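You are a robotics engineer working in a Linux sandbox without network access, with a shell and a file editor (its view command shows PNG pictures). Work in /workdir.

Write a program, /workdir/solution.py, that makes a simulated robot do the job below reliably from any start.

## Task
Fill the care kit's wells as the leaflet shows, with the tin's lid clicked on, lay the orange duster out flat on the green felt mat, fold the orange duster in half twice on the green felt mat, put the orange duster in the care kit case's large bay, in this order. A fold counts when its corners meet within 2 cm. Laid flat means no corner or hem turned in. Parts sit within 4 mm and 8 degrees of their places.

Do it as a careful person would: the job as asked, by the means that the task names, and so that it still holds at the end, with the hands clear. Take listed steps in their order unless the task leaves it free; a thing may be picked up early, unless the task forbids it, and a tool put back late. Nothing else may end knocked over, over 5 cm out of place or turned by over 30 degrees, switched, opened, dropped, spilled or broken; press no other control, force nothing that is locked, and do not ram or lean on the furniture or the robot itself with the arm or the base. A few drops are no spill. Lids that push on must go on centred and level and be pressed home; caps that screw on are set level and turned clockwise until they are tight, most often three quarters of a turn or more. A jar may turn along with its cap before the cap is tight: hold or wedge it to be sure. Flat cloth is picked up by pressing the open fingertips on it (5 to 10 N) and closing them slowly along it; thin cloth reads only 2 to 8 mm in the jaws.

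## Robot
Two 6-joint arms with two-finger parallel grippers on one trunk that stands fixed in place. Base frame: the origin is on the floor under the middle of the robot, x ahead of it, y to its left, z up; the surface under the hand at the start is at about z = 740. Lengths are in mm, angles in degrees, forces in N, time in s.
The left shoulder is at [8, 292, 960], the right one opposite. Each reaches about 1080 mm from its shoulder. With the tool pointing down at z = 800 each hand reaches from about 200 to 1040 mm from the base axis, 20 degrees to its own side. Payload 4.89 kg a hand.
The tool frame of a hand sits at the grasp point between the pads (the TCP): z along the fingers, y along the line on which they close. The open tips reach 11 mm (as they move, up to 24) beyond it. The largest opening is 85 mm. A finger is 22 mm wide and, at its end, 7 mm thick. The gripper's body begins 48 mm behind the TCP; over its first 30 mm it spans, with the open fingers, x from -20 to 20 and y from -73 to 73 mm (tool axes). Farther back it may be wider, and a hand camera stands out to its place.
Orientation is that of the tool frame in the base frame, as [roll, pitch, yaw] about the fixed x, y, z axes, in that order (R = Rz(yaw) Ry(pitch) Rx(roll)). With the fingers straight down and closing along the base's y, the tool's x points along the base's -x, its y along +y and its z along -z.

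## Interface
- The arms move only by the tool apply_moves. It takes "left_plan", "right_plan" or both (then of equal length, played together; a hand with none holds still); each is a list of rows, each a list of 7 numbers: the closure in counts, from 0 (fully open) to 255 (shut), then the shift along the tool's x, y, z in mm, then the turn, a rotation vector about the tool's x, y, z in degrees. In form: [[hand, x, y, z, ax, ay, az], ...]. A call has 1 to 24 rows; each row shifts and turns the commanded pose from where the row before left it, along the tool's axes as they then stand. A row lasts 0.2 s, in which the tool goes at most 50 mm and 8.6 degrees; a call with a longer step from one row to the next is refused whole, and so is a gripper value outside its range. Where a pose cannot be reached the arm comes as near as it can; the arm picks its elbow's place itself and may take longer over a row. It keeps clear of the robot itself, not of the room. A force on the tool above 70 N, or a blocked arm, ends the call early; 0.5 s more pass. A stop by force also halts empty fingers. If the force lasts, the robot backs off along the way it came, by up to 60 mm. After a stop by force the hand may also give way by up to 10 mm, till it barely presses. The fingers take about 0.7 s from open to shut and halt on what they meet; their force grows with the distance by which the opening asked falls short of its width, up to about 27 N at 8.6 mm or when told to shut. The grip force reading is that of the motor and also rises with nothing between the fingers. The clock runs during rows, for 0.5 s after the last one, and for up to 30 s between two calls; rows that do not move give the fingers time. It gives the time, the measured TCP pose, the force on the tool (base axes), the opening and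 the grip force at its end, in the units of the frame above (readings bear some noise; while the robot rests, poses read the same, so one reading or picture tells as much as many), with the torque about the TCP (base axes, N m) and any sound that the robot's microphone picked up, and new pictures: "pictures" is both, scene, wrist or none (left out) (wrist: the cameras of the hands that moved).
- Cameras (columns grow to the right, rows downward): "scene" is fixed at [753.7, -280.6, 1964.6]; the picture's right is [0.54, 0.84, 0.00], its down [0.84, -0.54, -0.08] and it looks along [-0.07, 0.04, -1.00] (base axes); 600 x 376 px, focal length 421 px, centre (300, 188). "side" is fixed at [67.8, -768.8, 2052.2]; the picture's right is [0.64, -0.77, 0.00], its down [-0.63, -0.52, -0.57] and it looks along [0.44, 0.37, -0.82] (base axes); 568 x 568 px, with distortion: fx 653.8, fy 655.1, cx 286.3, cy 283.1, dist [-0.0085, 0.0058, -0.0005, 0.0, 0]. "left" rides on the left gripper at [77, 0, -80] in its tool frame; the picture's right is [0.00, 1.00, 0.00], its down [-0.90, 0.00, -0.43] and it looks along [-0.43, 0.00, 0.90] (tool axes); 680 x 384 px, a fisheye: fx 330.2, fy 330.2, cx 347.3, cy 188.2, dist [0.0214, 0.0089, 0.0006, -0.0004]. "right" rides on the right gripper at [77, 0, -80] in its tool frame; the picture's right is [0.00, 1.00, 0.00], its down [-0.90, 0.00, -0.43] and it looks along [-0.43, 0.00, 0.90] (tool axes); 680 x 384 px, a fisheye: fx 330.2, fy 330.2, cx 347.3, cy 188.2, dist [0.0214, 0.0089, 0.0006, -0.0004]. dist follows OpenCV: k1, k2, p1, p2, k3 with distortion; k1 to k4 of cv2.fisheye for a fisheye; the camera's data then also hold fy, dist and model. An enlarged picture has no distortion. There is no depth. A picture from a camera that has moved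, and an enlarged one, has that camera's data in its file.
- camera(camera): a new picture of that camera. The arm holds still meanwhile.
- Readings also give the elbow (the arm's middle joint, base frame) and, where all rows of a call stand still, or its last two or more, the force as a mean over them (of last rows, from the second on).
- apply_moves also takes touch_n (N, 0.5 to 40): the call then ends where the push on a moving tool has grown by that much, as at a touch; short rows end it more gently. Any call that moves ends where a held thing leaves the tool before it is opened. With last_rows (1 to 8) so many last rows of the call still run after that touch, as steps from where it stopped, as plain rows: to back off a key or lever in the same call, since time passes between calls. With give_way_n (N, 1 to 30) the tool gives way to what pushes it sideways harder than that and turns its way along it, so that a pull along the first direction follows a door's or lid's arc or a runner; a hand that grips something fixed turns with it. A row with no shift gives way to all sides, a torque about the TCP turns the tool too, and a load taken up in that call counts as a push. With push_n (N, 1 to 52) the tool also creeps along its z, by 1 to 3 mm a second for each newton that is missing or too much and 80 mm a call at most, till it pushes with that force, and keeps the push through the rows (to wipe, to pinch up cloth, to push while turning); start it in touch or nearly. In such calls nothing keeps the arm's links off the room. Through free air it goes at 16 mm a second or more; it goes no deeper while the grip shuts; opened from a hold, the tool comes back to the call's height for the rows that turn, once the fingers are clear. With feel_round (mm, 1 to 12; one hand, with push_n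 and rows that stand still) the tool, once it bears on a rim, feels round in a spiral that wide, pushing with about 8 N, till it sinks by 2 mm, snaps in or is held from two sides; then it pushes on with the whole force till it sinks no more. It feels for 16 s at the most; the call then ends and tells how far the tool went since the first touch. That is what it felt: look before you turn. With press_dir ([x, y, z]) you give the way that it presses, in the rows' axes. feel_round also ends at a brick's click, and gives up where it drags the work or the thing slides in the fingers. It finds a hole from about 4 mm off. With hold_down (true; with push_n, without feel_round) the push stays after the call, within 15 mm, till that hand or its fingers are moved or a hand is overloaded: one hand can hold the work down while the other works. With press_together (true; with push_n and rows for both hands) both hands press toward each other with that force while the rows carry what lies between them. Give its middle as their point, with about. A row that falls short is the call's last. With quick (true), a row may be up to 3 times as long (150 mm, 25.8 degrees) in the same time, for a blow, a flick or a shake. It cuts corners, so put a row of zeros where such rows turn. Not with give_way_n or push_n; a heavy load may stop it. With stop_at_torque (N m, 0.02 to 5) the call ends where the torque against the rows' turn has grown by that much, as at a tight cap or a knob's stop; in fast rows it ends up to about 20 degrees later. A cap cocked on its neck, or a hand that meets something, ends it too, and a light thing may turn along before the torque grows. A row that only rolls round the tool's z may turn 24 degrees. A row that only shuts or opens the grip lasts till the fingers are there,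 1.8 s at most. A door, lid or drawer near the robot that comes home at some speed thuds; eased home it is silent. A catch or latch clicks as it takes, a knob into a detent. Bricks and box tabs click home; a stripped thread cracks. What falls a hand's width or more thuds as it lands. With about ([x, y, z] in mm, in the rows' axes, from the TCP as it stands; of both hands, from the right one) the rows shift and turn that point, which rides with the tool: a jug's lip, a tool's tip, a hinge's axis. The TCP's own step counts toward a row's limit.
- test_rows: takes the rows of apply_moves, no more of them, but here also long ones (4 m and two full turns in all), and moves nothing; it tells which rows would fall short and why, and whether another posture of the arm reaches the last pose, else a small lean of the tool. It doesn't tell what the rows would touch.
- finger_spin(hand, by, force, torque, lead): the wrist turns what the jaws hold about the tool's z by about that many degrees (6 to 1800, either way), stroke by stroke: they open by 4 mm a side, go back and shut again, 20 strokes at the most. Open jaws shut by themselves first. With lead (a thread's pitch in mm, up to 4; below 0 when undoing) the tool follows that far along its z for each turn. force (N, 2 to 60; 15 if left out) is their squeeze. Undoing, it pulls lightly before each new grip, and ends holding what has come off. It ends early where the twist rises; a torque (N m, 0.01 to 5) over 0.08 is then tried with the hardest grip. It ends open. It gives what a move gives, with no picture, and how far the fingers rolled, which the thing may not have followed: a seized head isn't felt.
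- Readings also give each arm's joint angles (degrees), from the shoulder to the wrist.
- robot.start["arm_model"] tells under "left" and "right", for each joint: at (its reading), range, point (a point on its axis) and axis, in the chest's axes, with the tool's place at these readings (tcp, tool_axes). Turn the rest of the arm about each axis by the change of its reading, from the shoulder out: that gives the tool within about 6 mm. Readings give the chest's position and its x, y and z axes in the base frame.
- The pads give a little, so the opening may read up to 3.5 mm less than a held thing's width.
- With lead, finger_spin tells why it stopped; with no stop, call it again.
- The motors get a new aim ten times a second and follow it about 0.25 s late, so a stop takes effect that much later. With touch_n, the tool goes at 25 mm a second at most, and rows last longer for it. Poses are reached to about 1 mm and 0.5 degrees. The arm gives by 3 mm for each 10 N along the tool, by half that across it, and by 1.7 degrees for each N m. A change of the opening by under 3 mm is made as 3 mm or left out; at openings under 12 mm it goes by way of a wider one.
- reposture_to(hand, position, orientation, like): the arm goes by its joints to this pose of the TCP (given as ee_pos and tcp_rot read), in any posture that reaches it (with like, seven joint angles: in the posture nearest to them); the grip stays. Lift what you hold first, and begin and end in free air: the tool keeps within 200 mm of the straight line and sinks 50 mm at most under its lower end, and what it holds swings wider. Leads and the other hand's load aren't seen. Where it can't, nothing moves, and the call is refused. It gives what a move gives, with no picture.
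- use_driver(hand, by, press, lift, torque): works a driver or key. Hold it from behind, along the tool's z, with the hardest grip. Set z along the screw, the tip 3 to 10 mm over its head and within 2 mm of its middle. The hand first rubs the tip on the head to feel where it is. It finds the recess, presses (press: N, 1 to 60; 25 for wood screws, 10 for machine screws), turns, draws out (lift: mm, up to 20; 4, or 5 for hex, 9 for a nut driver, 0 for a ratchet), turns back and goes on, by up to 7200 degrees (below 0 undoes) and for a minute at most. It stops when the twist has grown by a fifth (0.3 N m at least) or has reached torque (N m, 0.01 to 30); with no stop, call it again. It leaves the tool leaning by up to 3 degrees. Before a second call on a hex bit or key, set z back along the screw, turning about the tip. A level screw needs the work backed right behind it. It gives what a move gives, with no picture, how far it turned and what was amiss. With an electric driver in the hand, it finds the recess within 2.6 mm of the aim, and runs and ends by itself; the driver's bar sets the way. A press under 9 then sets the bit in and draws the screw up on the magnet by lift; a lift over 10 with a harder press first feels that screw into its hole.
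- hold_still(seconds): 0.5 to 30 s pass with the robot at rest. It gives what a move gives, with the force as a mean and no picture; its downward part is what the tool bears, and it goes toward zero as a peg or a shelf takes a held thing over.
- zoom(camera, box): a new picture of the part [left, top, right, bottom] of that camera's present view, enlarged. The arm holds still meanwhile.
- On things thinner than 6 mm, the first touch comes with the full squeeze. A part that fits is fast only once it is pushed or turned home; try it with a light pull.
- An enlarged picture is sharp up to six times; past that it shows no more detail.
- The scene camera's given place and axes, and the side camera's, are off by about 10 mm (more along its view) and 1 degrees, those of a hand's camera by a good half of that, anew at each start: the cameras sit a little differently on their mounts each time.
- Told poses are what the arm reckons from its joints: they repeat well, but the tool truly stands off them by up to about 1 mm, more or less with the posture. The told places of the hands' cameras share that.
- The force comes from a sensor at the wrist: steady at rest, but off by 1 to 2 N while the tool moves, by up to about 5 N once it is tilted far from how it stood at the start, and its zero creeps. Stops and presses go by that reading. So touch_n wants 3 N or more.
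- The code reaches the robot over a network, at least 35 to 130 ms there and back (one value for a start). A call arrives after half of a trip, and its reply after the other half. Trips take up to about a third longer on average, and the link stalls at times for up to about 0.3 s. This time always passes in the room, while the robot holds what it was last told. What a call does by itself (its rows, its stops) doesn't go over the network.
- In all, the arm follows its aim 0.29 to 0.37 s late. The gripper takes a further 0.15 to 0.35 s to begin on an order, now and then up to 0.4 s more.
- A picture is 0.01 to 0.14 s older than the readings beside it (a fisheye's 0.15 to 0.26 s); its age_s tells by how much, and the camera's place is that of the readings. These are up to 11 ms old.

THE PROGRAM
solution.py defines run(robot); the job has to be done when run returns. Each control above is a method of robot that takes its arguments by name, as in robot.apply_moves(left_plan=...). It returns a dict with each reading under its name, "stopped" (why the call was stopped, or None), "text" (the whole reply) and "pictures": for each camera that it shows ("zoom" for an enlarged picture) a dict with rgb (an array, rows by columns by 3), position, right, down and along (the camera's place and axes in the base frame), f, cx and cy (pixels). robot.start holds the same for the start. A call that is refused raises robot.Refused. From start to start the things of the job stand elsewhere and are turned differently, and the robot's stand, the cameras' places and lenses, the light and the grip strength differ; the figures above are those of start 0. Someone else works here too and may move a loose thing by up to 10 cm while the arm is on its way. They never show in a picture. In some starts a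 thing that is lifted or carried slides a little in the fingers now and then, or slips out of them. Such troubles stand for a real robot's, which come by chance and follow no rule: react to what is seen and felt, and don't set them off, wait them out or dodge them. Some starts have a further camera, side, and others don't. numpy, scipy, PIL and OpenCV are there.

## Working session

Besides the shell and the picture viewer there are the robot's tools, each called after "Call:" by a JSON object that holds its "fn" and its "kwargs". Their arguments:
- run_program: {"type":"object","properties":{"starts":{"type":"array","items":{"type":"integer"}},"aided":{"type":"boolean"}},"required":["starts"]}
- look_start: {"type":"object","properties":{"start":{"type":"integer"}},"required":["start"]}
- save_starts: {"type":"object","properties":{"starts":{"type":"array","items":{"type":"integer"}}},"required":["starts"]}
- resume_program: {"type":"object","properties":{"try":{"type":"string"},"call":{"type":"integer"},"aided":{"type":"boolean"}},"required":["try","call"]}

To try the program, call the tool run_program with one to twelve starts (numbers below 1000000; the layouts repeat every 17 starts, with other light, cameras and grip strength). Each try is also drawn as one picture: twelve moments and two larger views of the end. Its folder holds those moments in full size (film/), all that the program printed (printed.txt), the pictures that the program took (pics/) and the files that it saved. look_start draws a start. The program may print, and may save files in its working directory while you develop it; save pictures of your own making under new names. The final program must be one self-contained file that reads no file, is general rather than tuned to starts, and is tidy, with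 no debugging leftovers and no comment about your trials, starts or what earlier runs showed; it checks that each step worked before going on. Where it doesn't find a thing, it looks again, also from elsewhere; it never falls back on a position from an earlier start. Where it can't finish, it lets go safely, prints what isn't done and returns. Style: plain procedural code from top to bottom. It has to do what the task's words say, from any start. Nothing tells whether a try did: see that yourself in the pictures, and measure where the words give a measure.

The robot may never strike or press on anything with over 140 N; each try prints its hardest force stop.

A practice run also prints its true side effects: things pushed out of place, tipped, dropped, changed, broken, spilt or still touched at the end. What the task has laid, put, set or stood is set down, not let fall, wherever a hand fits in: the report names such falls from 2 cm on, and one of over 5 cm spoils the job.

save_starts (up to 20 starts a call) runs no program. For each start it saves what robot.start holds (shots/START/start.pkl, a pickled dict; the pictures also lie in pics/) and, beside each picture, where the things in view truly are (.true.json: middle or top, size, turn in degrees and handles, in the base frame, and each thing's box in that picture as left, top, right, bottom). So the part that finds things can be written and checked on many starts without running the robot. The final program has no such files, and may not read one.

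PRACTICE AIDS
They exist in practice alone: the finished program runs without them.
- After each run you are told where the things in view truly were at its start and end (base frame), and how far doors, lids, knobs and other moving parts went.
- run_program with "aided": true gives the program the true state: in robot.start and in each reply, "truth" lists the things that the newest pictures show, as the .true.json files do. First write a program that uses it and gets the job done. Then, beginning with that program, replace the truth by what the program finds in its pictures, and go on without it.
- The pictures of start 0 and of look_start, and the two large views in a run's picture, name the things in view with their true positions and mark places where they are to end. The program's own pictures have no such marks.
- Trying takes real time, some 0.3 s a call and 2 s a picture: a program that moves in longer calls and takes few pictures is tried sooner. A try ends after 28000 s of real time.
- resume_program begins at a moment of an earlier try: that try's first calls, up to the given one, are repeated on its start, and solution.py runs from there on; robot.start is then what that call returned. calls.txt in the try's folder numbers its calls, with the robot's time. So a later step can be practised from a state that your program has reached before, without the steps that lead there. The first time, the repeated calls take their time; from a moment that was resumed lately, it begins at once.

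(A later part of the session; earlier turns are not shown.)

```bash
cd /workdir/dev; wc -l *.py; cat build.sh; cat p1_motion.py p2_camera.py
```

```text
    27 basic.py
    26 c1.py
    91 dbg.py
    77 e1.py
    15 f1.py
    30 mock.py
    13 mont.py
    28 off.py
   214 p1_motion.py
   119 p2_camera.py
   155 p3_mat.py
   213 p4_parts.py
   500 p5_kit.py
   179 p6_cloth.py
   318 p7_flat.py
   148 p8_fold.py
    14 p9_main.py
     8 redo.py
    19 rows.py
    30 x1.py
    10 x10.py
    28 x11.py
    25 x2.py
    22 x3.py
    31 x4.py
    14 x5.py
    29 x6.py
    13 x7.py
    11 x8.py
    11 x9.py
    78 xc.py
    16 y1.py
    28 y2.py
    23 y3.py
    29 y4.py
    26 y5.py
    50 y6.py
    70 y7.py
    61 y8.py
    18 y9.py
     9 z1.py
    17 z2.py
    50 z3.py
    19 z4.py
    39 z5.py
    46 z6.py
    23 z7.py
    19 z8.py
    18 z9.py
  3057 total
#!/bin/bash
# usage: build.sh main.py [more]  -> solution.py with debug helpers
cd /workdir/dev
cat p[0-9]*.py dbg.py "$@" > ../solution.py
python3 -m py_compile ../solution.py
import itertools

import cv2
import numpy as np
from scipy import ndimage
from scipy.optimize import least_squares
from scipy.spatial import cKDTree
from scipy.spatial.transform import Rotation

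HANDS = ("left", "right")
UP = np.array([0.0, 0.0, 1.0])
ARM_LENGTH, WRIST_ASIDE, WRIST_AHEAD, TOOL_LENGTH = 817.0, 134.0, 100.0, 242.0
W = {}  # what the program knows: the robot, its last reply, the commanded poses, the things found


class Unfinished(Exception):
    """A step that can't be done."""


# ---------------------------------------------------------------- geometry

def vec(*values):
    return np.array(values, float)


def at_height(point, z):
    return vec(point[0], point[1], z)


def unit(v):
    return v / max(np.linalg.norm(v), 1e-9)


def heading(angle):
    return vec(np.cos(np.radians(angle)), np.sin(np.radians(angle)), 0)


def bearing(v):
    return float(np.degrees(np.arctan2(v[1], v[0])))


def wrap(angle, period=360.0):
    return (angle + period / 2) % period - period / 2


def spin(axis, angle):
    return Rotation.from_rotvec(np.radians(angle) * np.asarray(axis, float)).as_matrix()


def down(yaw, pitch=0.0):
    """Tool axes: fingers down, closing across the heading yaw, tips swung toward it by pitch."""
    return spin(UP, yaw) @ np.diag([-1.0, 1.0, -1.0]) @ spin((0, 1, 0), -pitch)


def angle_between(a, b):
    return float(np.degrees(Rotation.from_matrix(a.T @ b).magnitude()))


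# ---------------------------------------------------------------- arms

def other(hand):
    return HANDS[hand == "left"]


def pose(hand):
    reply = W["reply"]
    rot = Rotation.from_euler("xyz", reply[hand + "_tcp_rot"], degrees=True)
    return np.array(reply[hand + "_ee_pos"], float), rot.as_matrix()


def gap(hand):
    return W["reply"][hand + "_finger_gap"]


def force(hand):
    return np.array(W["reply"][hand + "_ft_force"], float)


def joints(hand):
    return np.array(W["reply"][hand + "_joint angles"], float)


def counts(opening):
    return float(np.interp(opening, [0, 4, 18.5, 32.4, 45.2, 58.4, 72.4, 85], [255, 241, 200, 160, 120, 80, 40, 0]))


def tip_length(opening):
    """How far the fingertips reach beyond the TCP at this opening."""
    return float(np.interp(opening, [18, 32, 45, 58, 72, 85], [24, 23.1, 21.5, 19, 15.2, 10.6]))


def azimuth(hand, wrist):
    """Heading of the arm's plane when its wrist is at this place."""
    out = wrist - W["base"][hand]
    aside = np.degrees(np.arcsin(min(1.0, WRIST_ASIDE / np.hypot(out[0], out[1]))))
    return bearing(out) + (aside if hand == "left" else -aside)


def slack(hand, point, axes):
    """By how many mm the arm could stretch farther than this pose needs."""
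    wrist = point - TOOL_LENGTH * axes[:, 2]
    ahead = heading(azimuth(hand, wrist))
    out = wrist - WRIST_AHEAD * unit(np.cross(axes[:, 2], np.cross(UP, ahead))) - W["base"][hand]
    return ARM_LENGTH - np.hypot(out @ ahead, out[2])


def leant(hand, point, axes, spare=14):
    """These tool axes, leant outward as far as the arm needs to get to this point."""
    across = np.cross(heading(azimuth(hand, point)), UP)
    for lean in np.arange(0, 61, 1.0):
        if slack(hand, point, spin(across, lean) @ axes) > spare:
            break
    return spin(across, lean) @ axes


def reaching(hand, point, yaw, pitch=0.0):
    return leant(hand, point, down(yaw, pitch))


def lean_of(axes):
    return float(np.degrees(np.arccos(np.clip(-axes[2, 2], -1, 1))))


def yaw_and_lean(hand, point, axes):
    """Splits tool axes into a yaw within the wrist's range and a lean (rotation vector)."""
    lean = unit(np.cross(-UP, axes[:, 2])) * lean_of(axes)
    level = Rotation.from_rotvec(-lean, degrees=True).as_matrix() @ axes
    middle = azimuth(hand, point - TOOL_LENGTH * axes[:, 2])
    return middle + wrap(bearing(-level[:, 0]) - middle), lean


def yaw_of(hand):
    return yaw_and_lean(hand, *W["aim"][hand])[0]


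def begin(robot):
    W.update(robot=robot, reply=robot.start, mount={}, gain={}, case=np.zeros(4), filled=[], parts={}, clicks=0, tin=0.0, duster=np.zeros((0, 3)))
    W["in the way"], W["duster moves"] = np.zeros((0, 3)), 0
    chest = np.array(robot.start["chest position"], float)
    W["base"] = {hand: chest + robot.start["arm_model"][hand]["point"][0] for hand in HANDS}
    W["aim"] = {hand: pose(hand) for hand in HANDS}
    W["grip"] = {hand: 0.0 if gap(hand) > 30 else 255.0 for hand in HANDS}


def play(paths, within=6.0, **options):
    """Sends each hand through its list of poses, one row apiece. Returns why it stopped, or None.

    A hand that ends farther than within from its pose has fallen short."""
    while next(iter(paths.values())):
        plans = {}
        for hand, path in paths.items():
            rows = []
            for point, axes in path[:24]:
                was_point, was_axes = W["aim"][hand]
                turn = Rotation.from_matrix(was_axes.T @ axes).as_rotvec(degrees=True)
                rows.append([W["grip"][hand], *(was_axes.T @ (point - was_point)).tolist(), *turn.tolist()])
                W["aim"][hand] = (point, axes)
            plans[hand + "_plan"] = rows
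        W["reply"] = W["robot"].apply_moves(**plans, **options)
        stopped, done = W["reply"]["stopped"], 24
        W["clicks"] += any("heard" in line and ("snap" in line or "click" in line) for line in W["reply"]["text"].splitlines())
        for hand, path in paths.items():
            (point, axes), (aim_point, aim_axes) = pose(hand), W["aim"][hand]
            miss, tilt = np.linalg.norm(point - aim_point), angle_between(axes, aim_axes)
            if stopped or "push_n" in options or "give_way_n" in options:
                W["aim"][hand] = (point, axes)
            elif miss > 6 or tilt > 3:
                note("SHORT", hand, point - W["mat"], point - aim_point, tilt, [l for l in W["reply"]["text"].splitlines() if "short" in l][:3])
                W["aim"][hand], done = (point, axes), 23 if len(path) > 24 else 24
                stopped = "fell short" if miss > within or tilt > min(within / 2, 8) else None
        if stopped:
            return stopped
        paths = {hand: path[done:] for hand, path in paths.items()}
    return None


def glide(ways, step=48.0, turn=8.3, rest=0, **options):
    """Moves the hands together through their waypoints, in rows of at most step mm and turn degrees."""
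    paths = {hand: [] for hand in ways}
    last = {hand: W["aim"][hand] for hand in ways}
    for leg in range(len(next(iter(ways.values())))):
        legs, rows = {}, 1
        for hand in ways:
            (p0, r0), (p1, r1) = last[hand], ways[hand][leg]
            (yaw0, lean0), (yaw1, lean1) = yaw_and_lean(hand, p0, r0), yaw_and_lean(hand, p1, r1)
            legs[hand] = (p0, p1 - p0, yaw0, yaw1 - yaw0, lean0, lean1 - lean0)
            swing = np.linalg.norm(lean1 - lean0)
            tilted = np.sin(np.radians(max(np.linalg.norm(lean0), np.linalg.norm(lean1))))
            swing = np.hypot(swing, abs(yaw1 - yaw0) + swing * tilted)
            rows = max(rows, int(np.ceil(max(np.linalg.norm(p1 - p0) / step, swing / turn))))
            last[hand] = (p1, r1)
        for hand, (point, travel, yaw, roll, lean, swing) in legs.items():
            for share in np.arange(1, rows + 1) / rows:
                leaning = Rotation.from_rotvec(lean + share * swing, degrees=True).as_matrix()
                paths[hand].append((point + share * travel, leaning @ down(yaw + share * roll)))
    return play({hand: paths[hand] + [last[hand]] * rest for hand in ways}, **options)


def move(hand, point, axes=None, **options):
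    return glide({hand: [(np.array(point, float), W["aim"][hand][1] if axes is None else axes)]}, **options)


def shift(hand, by, **options):
    return move(hand, W["aim"][hand][0] + by, **options)


def go(hand, point, yaw=None, pitch=0.0, **options):
    return move(hand, point, reaching(hand, point, yaw_of(hand) if yaw is None else yaw, pitch), **options)


def set_jaws(hand, opening, rows=1):
    W["grip"][hand] = counts(opening)
    play({hand: [W["aim"][hand]] * rows})
    return gap(hand)


# ---------------------------------------------------------------- cameras

CAMERA_PLACE = vec(77, 0, -80)
CAMERA_AXES = np.array([[0, -0.903, -0.43], [1, 0, 0], [0, -0.43, 0.903]])


def take(camera, box=None):
    """A new picture, or an enlarged part of the camera's view."""
    if box is None:
        picture = W["robot"].camera(camera=camera)["pictures"][camera]
    else:
        picture = W["robot"].zoom(camera=camera, box=[int(round(side)) for side in box])["pictures"]["zoom"]
    return dict(picture, camera=camera, gap=gap(camera) if camera in HANDS else None)


def frame(picture, mount=None):
    """The camera's place and axes (as columns), corrected by what is known of its mount."""
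    if mount is None:
        mount = W["mount"].get(picture["camera"], np.zeros(6))
    axes = np.column_stack([picture["right"], picture["down"], picture["along"]])
    return picture["position"] + axes @ mount[:3], axes @ Rotation.from_rotvec(mount[3:], degrees=True).as_matrix()


def lens(picture, radius):
    """Distorted radius for a ray's angle off the axis (fisheye) or its tangent (other lenses)."""
    k = picture.get("dist")
    if k is None:
        return radius
    r2 = radius * radius
    if picture["model"] == "fisheye":
        return radius * (1 + r2 * (k[0] + r2 * (k[1] + r2 * (k[2] + r2 * k[3]))))
    return radius * (1 + r2 * (k[0] + r2 * (k[1] + r2 * k[4])))


def project(picture, points, mount=None):
    """Pixel positions of points given in the base frame."""
    place, axes = frame(picture, mount)
    local = (np.asarray(points, float) - place) @ axes
    across = np.maximum(np.hypot(local[..., 0], local[..., 1]), 1e-9)
    if picture.get("model") == "fisheye":
        radius = np.arctan2(across, local[..., 2])
    else:
        radius = np.minimum(across / np.maximum(local[..., 2], 1e-3), 3.0)
    scale = lens(picture, radius) / across
    return np.stack([picture["cx"] + picture["f"] * scale * local[..., 0],
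                     picture["cy"] + picture.get("fy", picture["f"]) * scale * local[..., 1]], -1)


def rays(picture, pixels):
    """The camera's place and the unit directions in which it sees these pixels."""
    place, axes = frame(picture)
    pixels = np.asarray(pixels, float)
    x = (pixels[..., 0] - picture["cx"]) / picture["f"]
    y = (pixels[..., 1] - picture["cy"]) / picture.get("fy", picture["f"])
    seen = np.maximum(np.hypot(x, y), 1e-9)
    radius = seen.copy()
    for _ in range(6):
        radius = radius * seen / lens(picture, radius)
    angle = radius if picture.get("model") == "fisheye" else np.arctan(radius)
    local = np.stack([np.sin(angle) * x / seen, np.sin(angle) * y / seen, np.cos(angle)], -1)
    return place, local @ axes.T


def on_level(picture, pixels, z):
    place, directions = rays(picture, pixels)
    return place + directions * ((z - place[2]) / np.minimum(directions[..., 2:], -1e-3))


def grid(centre, half, cell):
    """Level points around the centre; rows run along x and columns along y."""
    half = np.broadcast_to(half, 2)
    x, y = (np.arange(-h, h + cell / 2, cell) for h in half)
    return np.stack(np.broadcast_arrays(centre[0] + x[:, None], centre[1] + y[None, :], centre[2]), -1)


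def sample(image, pixels):
    """The image's values at any array of pixel positions."""
    flat = pixels.reshape(-1, 2).astype(np.float32)
    table = np.vstack([flat, np.zeros((256 - len(flat) % 256, 2), np.float32)]).reshape(-1, 256, 2)
    values = cv2.remap(image, table, None, cv2.INTER_LINEAR, borderMode=cv2.BORDER_REPLICATE)
    return values.reshape(-1, *image.shape[2:])[:len(flat)].reshape(*pixels.shape[:-1], *image.shape[2:])


def in_view(picture, pixels):
    """Which pixels lie in the picture and clear of the hand's own fingers."""
    rows, columns = picture["rgb"].shape[:2]
    u, v = pixels[..., 0], pixels[..., 1]
    inside = (u > 2) & (u < columns - 3) & (v > 2) & (v < rows - 3)
    return inside & (sample(fingers(picture), pixels) == 0)


def fingers(picture):
    if "fingers" not in picture:
        plain = picture.get("model") != "fisheye"
        picture["fingers"] = np.zeros(picture["rgb"].shape[:2], np.uint8) if plain else finger_mask(picture)
    return picture["fingers"]


def finger_mask(picture):
    """The part of a hand's picture that its fingers and the lens's rim may cover."""
    rows, columns = picture["rgb"].shape[:2]
    mask = np.zeros((rows, columns), np.uint8)
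    place, axes = frame(picture, np.zeros(6))
    tool = axes @ CAMERA_AXES.T
    tcp = place - tool @ CAMERA_PLACE
    inner, tip = picture["gap"] / 2, tip_length(picture["gap"])
    for side in (-1, 1):
        for (y0, y1), (z0, z1), x in (((inner, inner + 8), (tip, tip - 40), 11),
                                      ((inner + 6, inner + 14), (tip - 18, tip - 45), 11),
                                      ((inner + 4, max(inner + 32, 55)), (tip - 44, -70), 19)):
            block = [(a, side * b, c) for a in (-x, x) for b in (y0, y1) for c in (z0, z1)]
            outline = cv2.convexHull(project(picture, tcp + np.array(block) @ tool.T).astype(np.int32))
            cv2.fillConvexPoly(mask, outline, 255)
    mask[rows - 8:] = 255
    v, u = np.mgrid[:rows, :columns]
    mask[np.hypot(u - picture["cx"], v - picture["cy"]) > 1.08 * picture["f"]] = 255
    return cv2.dilate(mask, np.ones((7, 7) if picture["camera"] in W["mount"] else (41, 41), np.uint8))
```

```bash
cd /workdir/dev; cat p6_cloth.py p8_fold.py
```

```text
# ---------------------------------------------------------------- handling the duster

def pinch_pose(hand, spot, yaw, wanted=0, opening=45):
    """The pose with both fingertips on this spot, pitched as wanted or as the arm needs; None where it can't reach."""
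    for pitch in sorted(range(-40, 29, 2), key=lambda pitch: abs(pitch - wanted)):
        axes = down(yaw, pitch)
        tips = at_height(spot, MAT_TOP + 2 + 11 * abs(np.sin(np.radians(pitch)))) + np.clip(pitch / 2, -6, 6) * heading(yaw)
        point = tips - tip_length(opening) * axes[:, 2]
        if slack(hand, point + 30 * UP, axes) > 12:
            return (point, axes, pitch) if clearance(tips, axes, opening, W["in the way"]) > 4 else None
    return None


def tips_on(spot, axes, opening, up):
    """The pose with the fingertips, this far apart, so many mm over a spot of the mat."""
    return at_height(spot, MAT_TOP + up + 11 * abs(axes[2, 0])) - tip_length(opening) * axes[:, 2], axes


def work_jaws(openings, anchor=None, delay=0, **options):
    """Takes each hand's jaws through its openings. The finger that lies toward the anchor stays where it is.

    With delay, the arm waits so many rows for the fingers, and sinks as their tips draw back."""
    plans = {}
    for hand, gaps in openings.items():
        toward = 0 if anchor is None else np.sign(anchor @ W["aim"][hand][1][:, 1])
        late = [gaps[0]] * delay + list(gaps)
        plans[hand + "_plan"] = [[counts(opening), 0, float(toward * (was - now) / 2), bool(delay) * (tip_length(was) - tip_length(now)), 0, 0, 0]
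                                 for opening, was, now in zip(gaps[1:], late, late[1:])]
    W["reply"] = W["robot"].apply_moves(**plans, **options)
    for hand, gaps in openings.items():
        W["grip"][hand], W["aim"][hand] = counts(gaps[-1]), pose(hand)


def lift(hands, by, **options):
    points = {hand: W["aim"][hand][0] + by * UP for hand in hands}
    glide({hand: [(point, leant(hand, point, W["aim"][hand][1], 6))] for hand, point in points.items()}, **options)
    W["aim"].update({hand: pose(hand) for hand in hands})


def half_way_round(poses):
    """Poses on the way to these that keep the two hands well apart while the line between them turns."""
    now, then = (np.array([source[hand][0] for hand in HANDS]) for source in (W["aim"], poses))
    line = heading(bearing(now[0] - now[1]) + wrap(bearing(then[0] - then[1]) - bearing(now[0] - now[1])) / 2)
    apart = max(290, np.linalg.norm(now[0] - now[1] + then[0] - then[1]) / 2)
    points = {hand: (now + then).mean(0) / 2 + SIDE[hand] * line * apart / 2 for hand in HANDS}
    return {hand: (point, reaching(hand, point, (yaw_of(hand) + yaw_and_lean(hand, *poses[hand])[0]) / 2))
            for hand, point in points.items()}


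def hover(poses):
    """Brings the hands just over these poses. Tells whether they got there."""
    ways = {}
    for hand, (point, axes) in poses.items():
        away = point - poses.get(other(hand), (point,))[0]
        spread = unit(away) * np.clip(300 - np.linalg.norm(away), 0, 70) * (1 - unit(away)[0]) / 2
        ways[hand] = [(point + by, leant(hand, point + by, axes, spare))
                      for by, spare in ((spread + 125 * UP, 14), (40 * UP, 6), (12 * UP, 6))]
    if len(ways) > 1:
        first = half_way_round({hand: way[0] for hand, way in ways.items()})
        ways = {hand: [first[hand], *way] for hand, way in ways.items()}
    return not glide(ways, step=40, within=10)


def touch_down(hands):
    for hand in hands:
        shift(hand, -24 * UP, step=4, touch_n=4)


def gather(openings, anchor, newtons):
    """Presses the open fingertips on the cloth and closes them slowly along it. Tells whether each hand has some."""
    touch_down(openings)
    note("down", *[(W["reply"][hand + "_torque"], force(hand), pose(hand)[0][2].round(1)) for hand in openings])
    for _ in range(3):
        widest = max(openings.values())
        closing = (widest, widest, *np.arange(widest, 11, -6), 0, 0, 0, 0)
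        work_jaws({hand: np.minimum(closing, opening) for hand, opening in openings.items()}, anchor, push_n=newtons)
        if not W["reply"]["stopped"]:
            break
        note("gather stopped")
        openings = {hand: gap(hand) for hand in openings}
    note("gathered", *[(hand, (pose(hand)[0] - W["mat"]).round().tolist(), round(lean_of(pose(hand)[1]))) for hand in openings])
    lift(openings, 10, step=4)
    return all(gap(hand) > 0.7 for hand in openings)


def pinch(grips, anchor=None, opening=45):
    """Pinches up the cloth's top layer, at a spot, yaw and pitch for each hand. Tells whether each hand has cloth."""
    W["grip"].update({hand: counts(opening) for hand in grips})
    poses = {hand: pinch_pose(hand, *grip, opening)[:2] for hand, grip in grips.items()}
    return hover(poses) and gather(dict.fromkeys(grips, opening), anchor, 7)


def catch(grips, outward, roll):
    """Takes all the layers at an edge, with a point on it, tool axes and an opening for each hand.

    The inner finger pins the layers, and the outer one, rolled down onto the mat, sweeps their edge up against it."""
    poses = {}
    for hand, (edge, axes, opening) in grips.items():
        W["grip"][hand] = counts(opening)
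        poses[hand] = tips_on(edge - (opening / 2 - 5) * outward, spin(np.cross(UP, outward), roll) @ axes, opening, 3)
    return hover(poses) and gather({hand: grip[2] for hand, grip in grips.items()}, -outward, 12)


def stroke(hands, outward, length):
    """Pins the cloth with the inner fingertip, and strokes it outward with the other one."""
    touch_down(hands)
    gaps = (12, 12, 12, *np.linspace(18, length, 12), length, length)
    work_jaws(dict.fromkeys(hands, gaps), -outward, 1, push_n=6)


def let_go(hands, opening=45):
    """Opens the jaws and draws the hands back off the cloth."""
    work_jaws(dict.fromkeys(hands, np.linspace(0, opening, 4)))
    ways = {}
    for hand in hands:
        point, axes = W["aim"][hand]
        ways[hand] = [(point - 30 * axes[:, 2] + up * UP, axes) for up in (0, 40)]
    glide(ways, step=20)
    W["aim"].update({hand: pose(hand) for hand in hands})


def pair_of_hands():
    """The point between the two hands and how far apart they are."""
    left, right = (pose(hand)[0] for hand in HANDS)
    return (left + right) / 2, np.linalg.norm((left - right)[:2])


def link_hands(yaw):
    """Notes how the hands stand in a pair across the heading yaw, so that they can be moved as one."""
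    middle = pair_of_hands()[0]
    W["pair"] = vec(*middle, yaw, 0)
    W["link"] = {hand: (spin(UP, -yaw) @ (pose(hand)[0] - middle), spin(UP, -yaw) @ pose(hand)[1]) for hand in HANDS}
    return middle


def pair_pose(hand, middle, yaw, tilt):
    """A hand's pose in the pair when that stands across the heading yaw, the fingertips swung toward it by tilt."""
    turn = spin(heading(yaw + 90), -tilt) @ spin(UP, yaw)
    return middle + turn @ W["link"][hand][0], turn @ W["link"][hand][1]


def together(ways, **options):
    """Moves the pair of hands with its middle through the ways: a point, a yaw and a tilt each."""
    poses = {hand: [] for hand in HANDS}
    for middle, yaw, tilt in ways:
        last, W["pair"] = W["pair"], vec(*middle, yaw, tilt)
        for way, hand in itertools.product(np.linspace(last, W["pair"], 2 + int(abs(yaw - last[3]) / 16))[1:], HANDS):
            point, axes = pair_pose(hand, way[:3], *way[3:])
            poses[hand].append((point, leant(hand, point, axes)))
    return glide(poses, within=25, **options)


def sweep(hand, points, yaw, pitch=0.0, **options):
    return glide({hand: [(point, reaching(hand, point, yaw, pitch)) for point in points]}, within=25, **options)


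def move_duster_aside():
    """Peels the heap off the parts that it may cover, and lays it on the mat's far right quarter."""
    heap, W["in the way"] = W["duster"], obstacles()
    outside = heap[~on_mat(heap, -10)]
    covered = (outside if len(outside) > 30 else heap).mean(0)
    inset = MAT_HALF - np.abs(heap - W["mat"])[:, :2].max(1)
    depth = np.array([np.sum(np.linalg.norm(heap - cell, axis=1) < 22) for cell in heap]) / 95
    merit = np.minimum(inset, 75) + 150 * np.minimum(depth, 0.95) - 0.3 * np.linalg.norm(heap - covered, axis=1)
    for spot in heap[np.argsort(-merit)]:
        yaws = azimuth("right", spot) + vec(0, 30, -30, 60, -60, 90)
        yaws = [yaw for yaw in yaws if pinch_pose("right", spot, yaw, 0, 62)]
        if yaws:
            break
    else:
        return
    park("left", spot)
    pinch({"right": (spot, yaws[0], 0)}, opening=50)
    sweep("right", [at_height(spot, 800), at_height(covered, 880), at_height(covered, 1090)], yaws[0], step=20)
    sweep("right", [beside_mat(-110, -40, 1090), beside_mat(-60, -40, 930), beside_mat(110, -40, 790)], yaws[0], step=35)
    set_jaws("right", 50)
    rise("right")


# ---------------------------------------------------------------- folding the duster and putting it away

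def side_toward(corners, course):
    """The middle of the side that faces this heading, its outward direction, and the middle of the side across from it."""
    middles = (corners + np.roll(corners, -1, 0)) / 2
    side = np.argmax(middles @ heading(course))
    return middles[side], unit(np.cross(corners[(side + 1) % 4] - corners[side], UP)), middles[side - 2]


def fold_first(corners):
    """Lifts the duster by its middle line, and draws the two hanging halves down onto the mat, the fold toward the robot."""
    for course in (90, 130, 50):
        left, _, right = side_toward(corners, course)
        yaw = bearing(left - right) - 90
        grips = pair_grips([left - 14 * heading(yaw + 90), right + 14 * heading(yaw + 90)], yaw)
        if grips:
            break
    if not grips or not pinch(grips):
        return let_go(HANDS)
    middle, fold = link_hands(yaw), beside_mat(max(-152, 455 - W["mat"][0]), 42, 0)
    ways = [(at_height(fold + (back, 0, 0), z), 0, tilt)
            for back, z, tilt in ((255, 915, 20), (245, 900, 20), (170, 872, 22), (70, 803, 33), (25, 778, 35), (0, 773, 35))]
    if (together([(at_height(middle, 800), yaw, 0), (at_height(middle, 915), yaw, 0), ways[0]], step=20, turn=6, rest=4)
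            or together(ways[1:], step=15, rest=1)):
        return bring_back(HANDS)
    let_go(HANDS, 20)


def fold_second(corners):
    """Turns the doubled duster's right end over onto its left one, the right hand at the hems and the left at the fold."""
    end, outward, goal = side_toward(corners, -90)
    course, hemward = unit(goal - end), side_toward(corners, 0)[1]
    axes = {"left": down(bearing(hemward), 28), "right": down(bearing(-hemward), 2)}
    edge = {"left": end - 45 * hemward, "right": end + 53 * hemward}
    if not catch({hand: (edge[hand], axes[hand], opening) for hand, opening in zip(HANDS, (24, 50))}, outward, 1.7):
        return let_go(HANDS)
    note("caught", big("right")); cl()
    length = np.linalg.norm(goal - end)
    held = {hand: (pose(hand)[0] + tip_length(0) * pose(hand)[1][:, 2] - edge[hand]) @ course for hand in HANDS}
    log("held", held)

    def stage(hand, along, up, roll=0):
        turned = spin(np.cross(UP, course), roll) @ axes[hand]
        point, _ = tips_on(edge[hand] + along * course + 2 * along / length * hemward, turned, 0, up)
        return point, leant(hand, point, turned)

    arcs = {hand: [stage(hand, length / 2 + ahead * (length / 2 - held[hand] - 6), 8 + up * (length / 2 - held[hand]))
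                   for ahead, up in ((-0.6, 0.5), (0, 0.8), (0.55, 0.55), (0.88, 0.2), (1, 0))] for hand in HANDS}
    if glide(arcs, step=12, rest=1):
        return bring_back(HANDS)
    note("laid", big("right")); cl()
    for hands in STROKES:
        work_jaws(dict.fromkeys(hands, (0, 20, 40, 50, 50)), -course)
        glide({hand: [stage(hand, length - held[hand] + 25, 18), stage(hand, length - held[hand] + 35, 40)] for hand in hands}, step=12)
        note("opened", big(hands[-1])); cl()
        if "right" in hands:
            W["grip"].update(dict.fromkeys(hands, counts(12)))
            glide({hand: [stage(hand, length - 82, up, {"left": -6, "right": -2}[hand]) for up in (40, 40, 15)] for hand in hands}, step=25)
            stroke(hands, course, 85)
            note("stroked", big("right")); cl()
    note("end", big("left"))
    lift(HANDS, 70, step=25)


def put_in_bay(corners):
    """Takes the folded duster by an edge, and draws it over the case's rim into the large bay."""
    edge, outward, _ = side_toward(corners, EDGE)
    bay = case_point(*BAY[:2], FLOOR)
    course = min(W["case"][3] + vec(0, 180), key=lambda course: heading(course) @ (bay - W["base"]["right"]))
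    last = nearest_yaw("right", bay, W["case"][3] - 90, 360)
    last = last if abs(last - azimuth("right", bay)) < 155 else nearest_yaw("right", bay, last)
    first = nearest_yaw("right", edge, bearing(outward) + 90)

    def stage(tips, yaw, tilt=0):
        axes = leant("right", tips + tip_length(0) * UP, spin(heading(course + 90), tilt) @ down(yaw))
        return tips - tip_length(0) * axes[:, 2], axes

    def lay(*ways):
        return {"right": [stage(bay + ahead * heading(course) + up * UP, last, tilt) for ahead, up, tilt in ways]}

    park("left")
    if not catch({"right": (edge, down(first), 40)}, outward, 2.5):
        return let_go(["right"], 40)
    note("edge caught", big("right"), "inner finger leads", heading(course) @ spin(UP, last - first) @ -outward); cl()
    peel = [stage(edge - inward * outward + up * UP, first) for inward, up in ((55, 45), (115, 105), (115, 220))]
    if glide({"right": peel}, step=15) or glide(lay((-135, 220, 10), (-135, 125, 15)), step=25, rest=3):
        return bring_back(["right"])
    note("over bay", big("right")); cl()
    glide(lay((-128, 110, 15), (-65, 98, 18), (-10, 62, 25), (25, 32, 30), (42, 17, 30)), step=12, rest=1)
    note("in bay", big("right")); cl()
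    let_go(["right"], 20)


def duster_at_case():
    """The level cells in and about the large bay that the duster covers."""
    bay = case_point(*BAY[:2], FLOOR + 8)
    rise("right", 960)
    W["grip"]["right"] = 0.0
    pictures = [look("right", at_height(bay, 960), azimuth("right", bay) + turn) for turn in (-40, 40)]
    cells = grid(bay, 210, 3.0)
    orange = top_view(pictures, cells, lambda picture: evidence(picture, "duster") > 0)[0] > 0.6
    labels, count = ndimage.label(ndimage.binary_opening(orange, iterations=2))
    sizes = np.bincount(labels[in_case(cells)], minlength=count + 1)[1:]
    note("bay", pictures[0], sizes); note("bay", pictures[1]); cl("end")
    return cells[ndimage.binary_fill_holes(labels == 1 + sizes.argmax())] if sizes.max(initial=0) > 200 else cells[0, :0]


def lies_in_bay(covered):
    """Whether these are the cells under the folded duster, spread out and wholly within the bay's walls."""
    local = ((covered - W["case"][:3]) @ spin(UP, W["case"][3]))[:, :2] - BAY[:2]
    note("in bay?", local.min(0) + BAY[2:], BAY[2:] - local.max(0), len(covered) * 9 / 136 ** 2)
    return (np.abs(local) < vec(*BAY[2:]) + 6).all() and 0.75 < len(covered) * 9 / 136 ** 2 < 1.3


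def take_back(covered, attempt):
    """Brings a duster that has come down badly in or about the case back to the mat."""
    spots = covered[np.argsort(np.linalg.norm(covered - covered.mean(0) - 20 * heading(120 * attempt), axis=1))]
    for spot, turn in itertools.product(spots[:len(spots) // 2], (0, 90)):
        yaw = nearest_yaw("right", spot, W["case"][3] + turn)
        if grounded(spot)[2] < TABLE + FLOOR + 4 and pinch_pose("right", spot, yaw):
            return bring_back(["right"]) if pinch({"right": (spot, yaw, 0)}) else let_go(["right"])


def fold_and_stow():
    """Lays the duster flat, folds it twice and puts it away. What comes out badly is opened and done again."""
    for _ in range(TRIES):
        fold_first(lay_flat())
        corners, sides, astray = measure_duster()
        if astray > 11 or sides[0] < 128 or sides[1] > 146 or sides[2] < 260 or sides[3] > 286:
            continue
        fold_second(corners)
        rise("right")
        if not fit_case(look_into_case(0)):
            find_case()
        corners, sides, astray = measure_duster()
        if astray > 40 or sides[0] < 110 or sides[3] > 165:
            continue
        put_in_bay(corners)
        covered = duster_at_case()
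        if len(covered) and lies_in_bay(covered):
            return
        for attempt in range(BACKS):
            if len(covered):
                take_back(covered, attempt)
                covered = duster_at_case()
    raise Unfinished("the duster doesn't get folded and put away")
```

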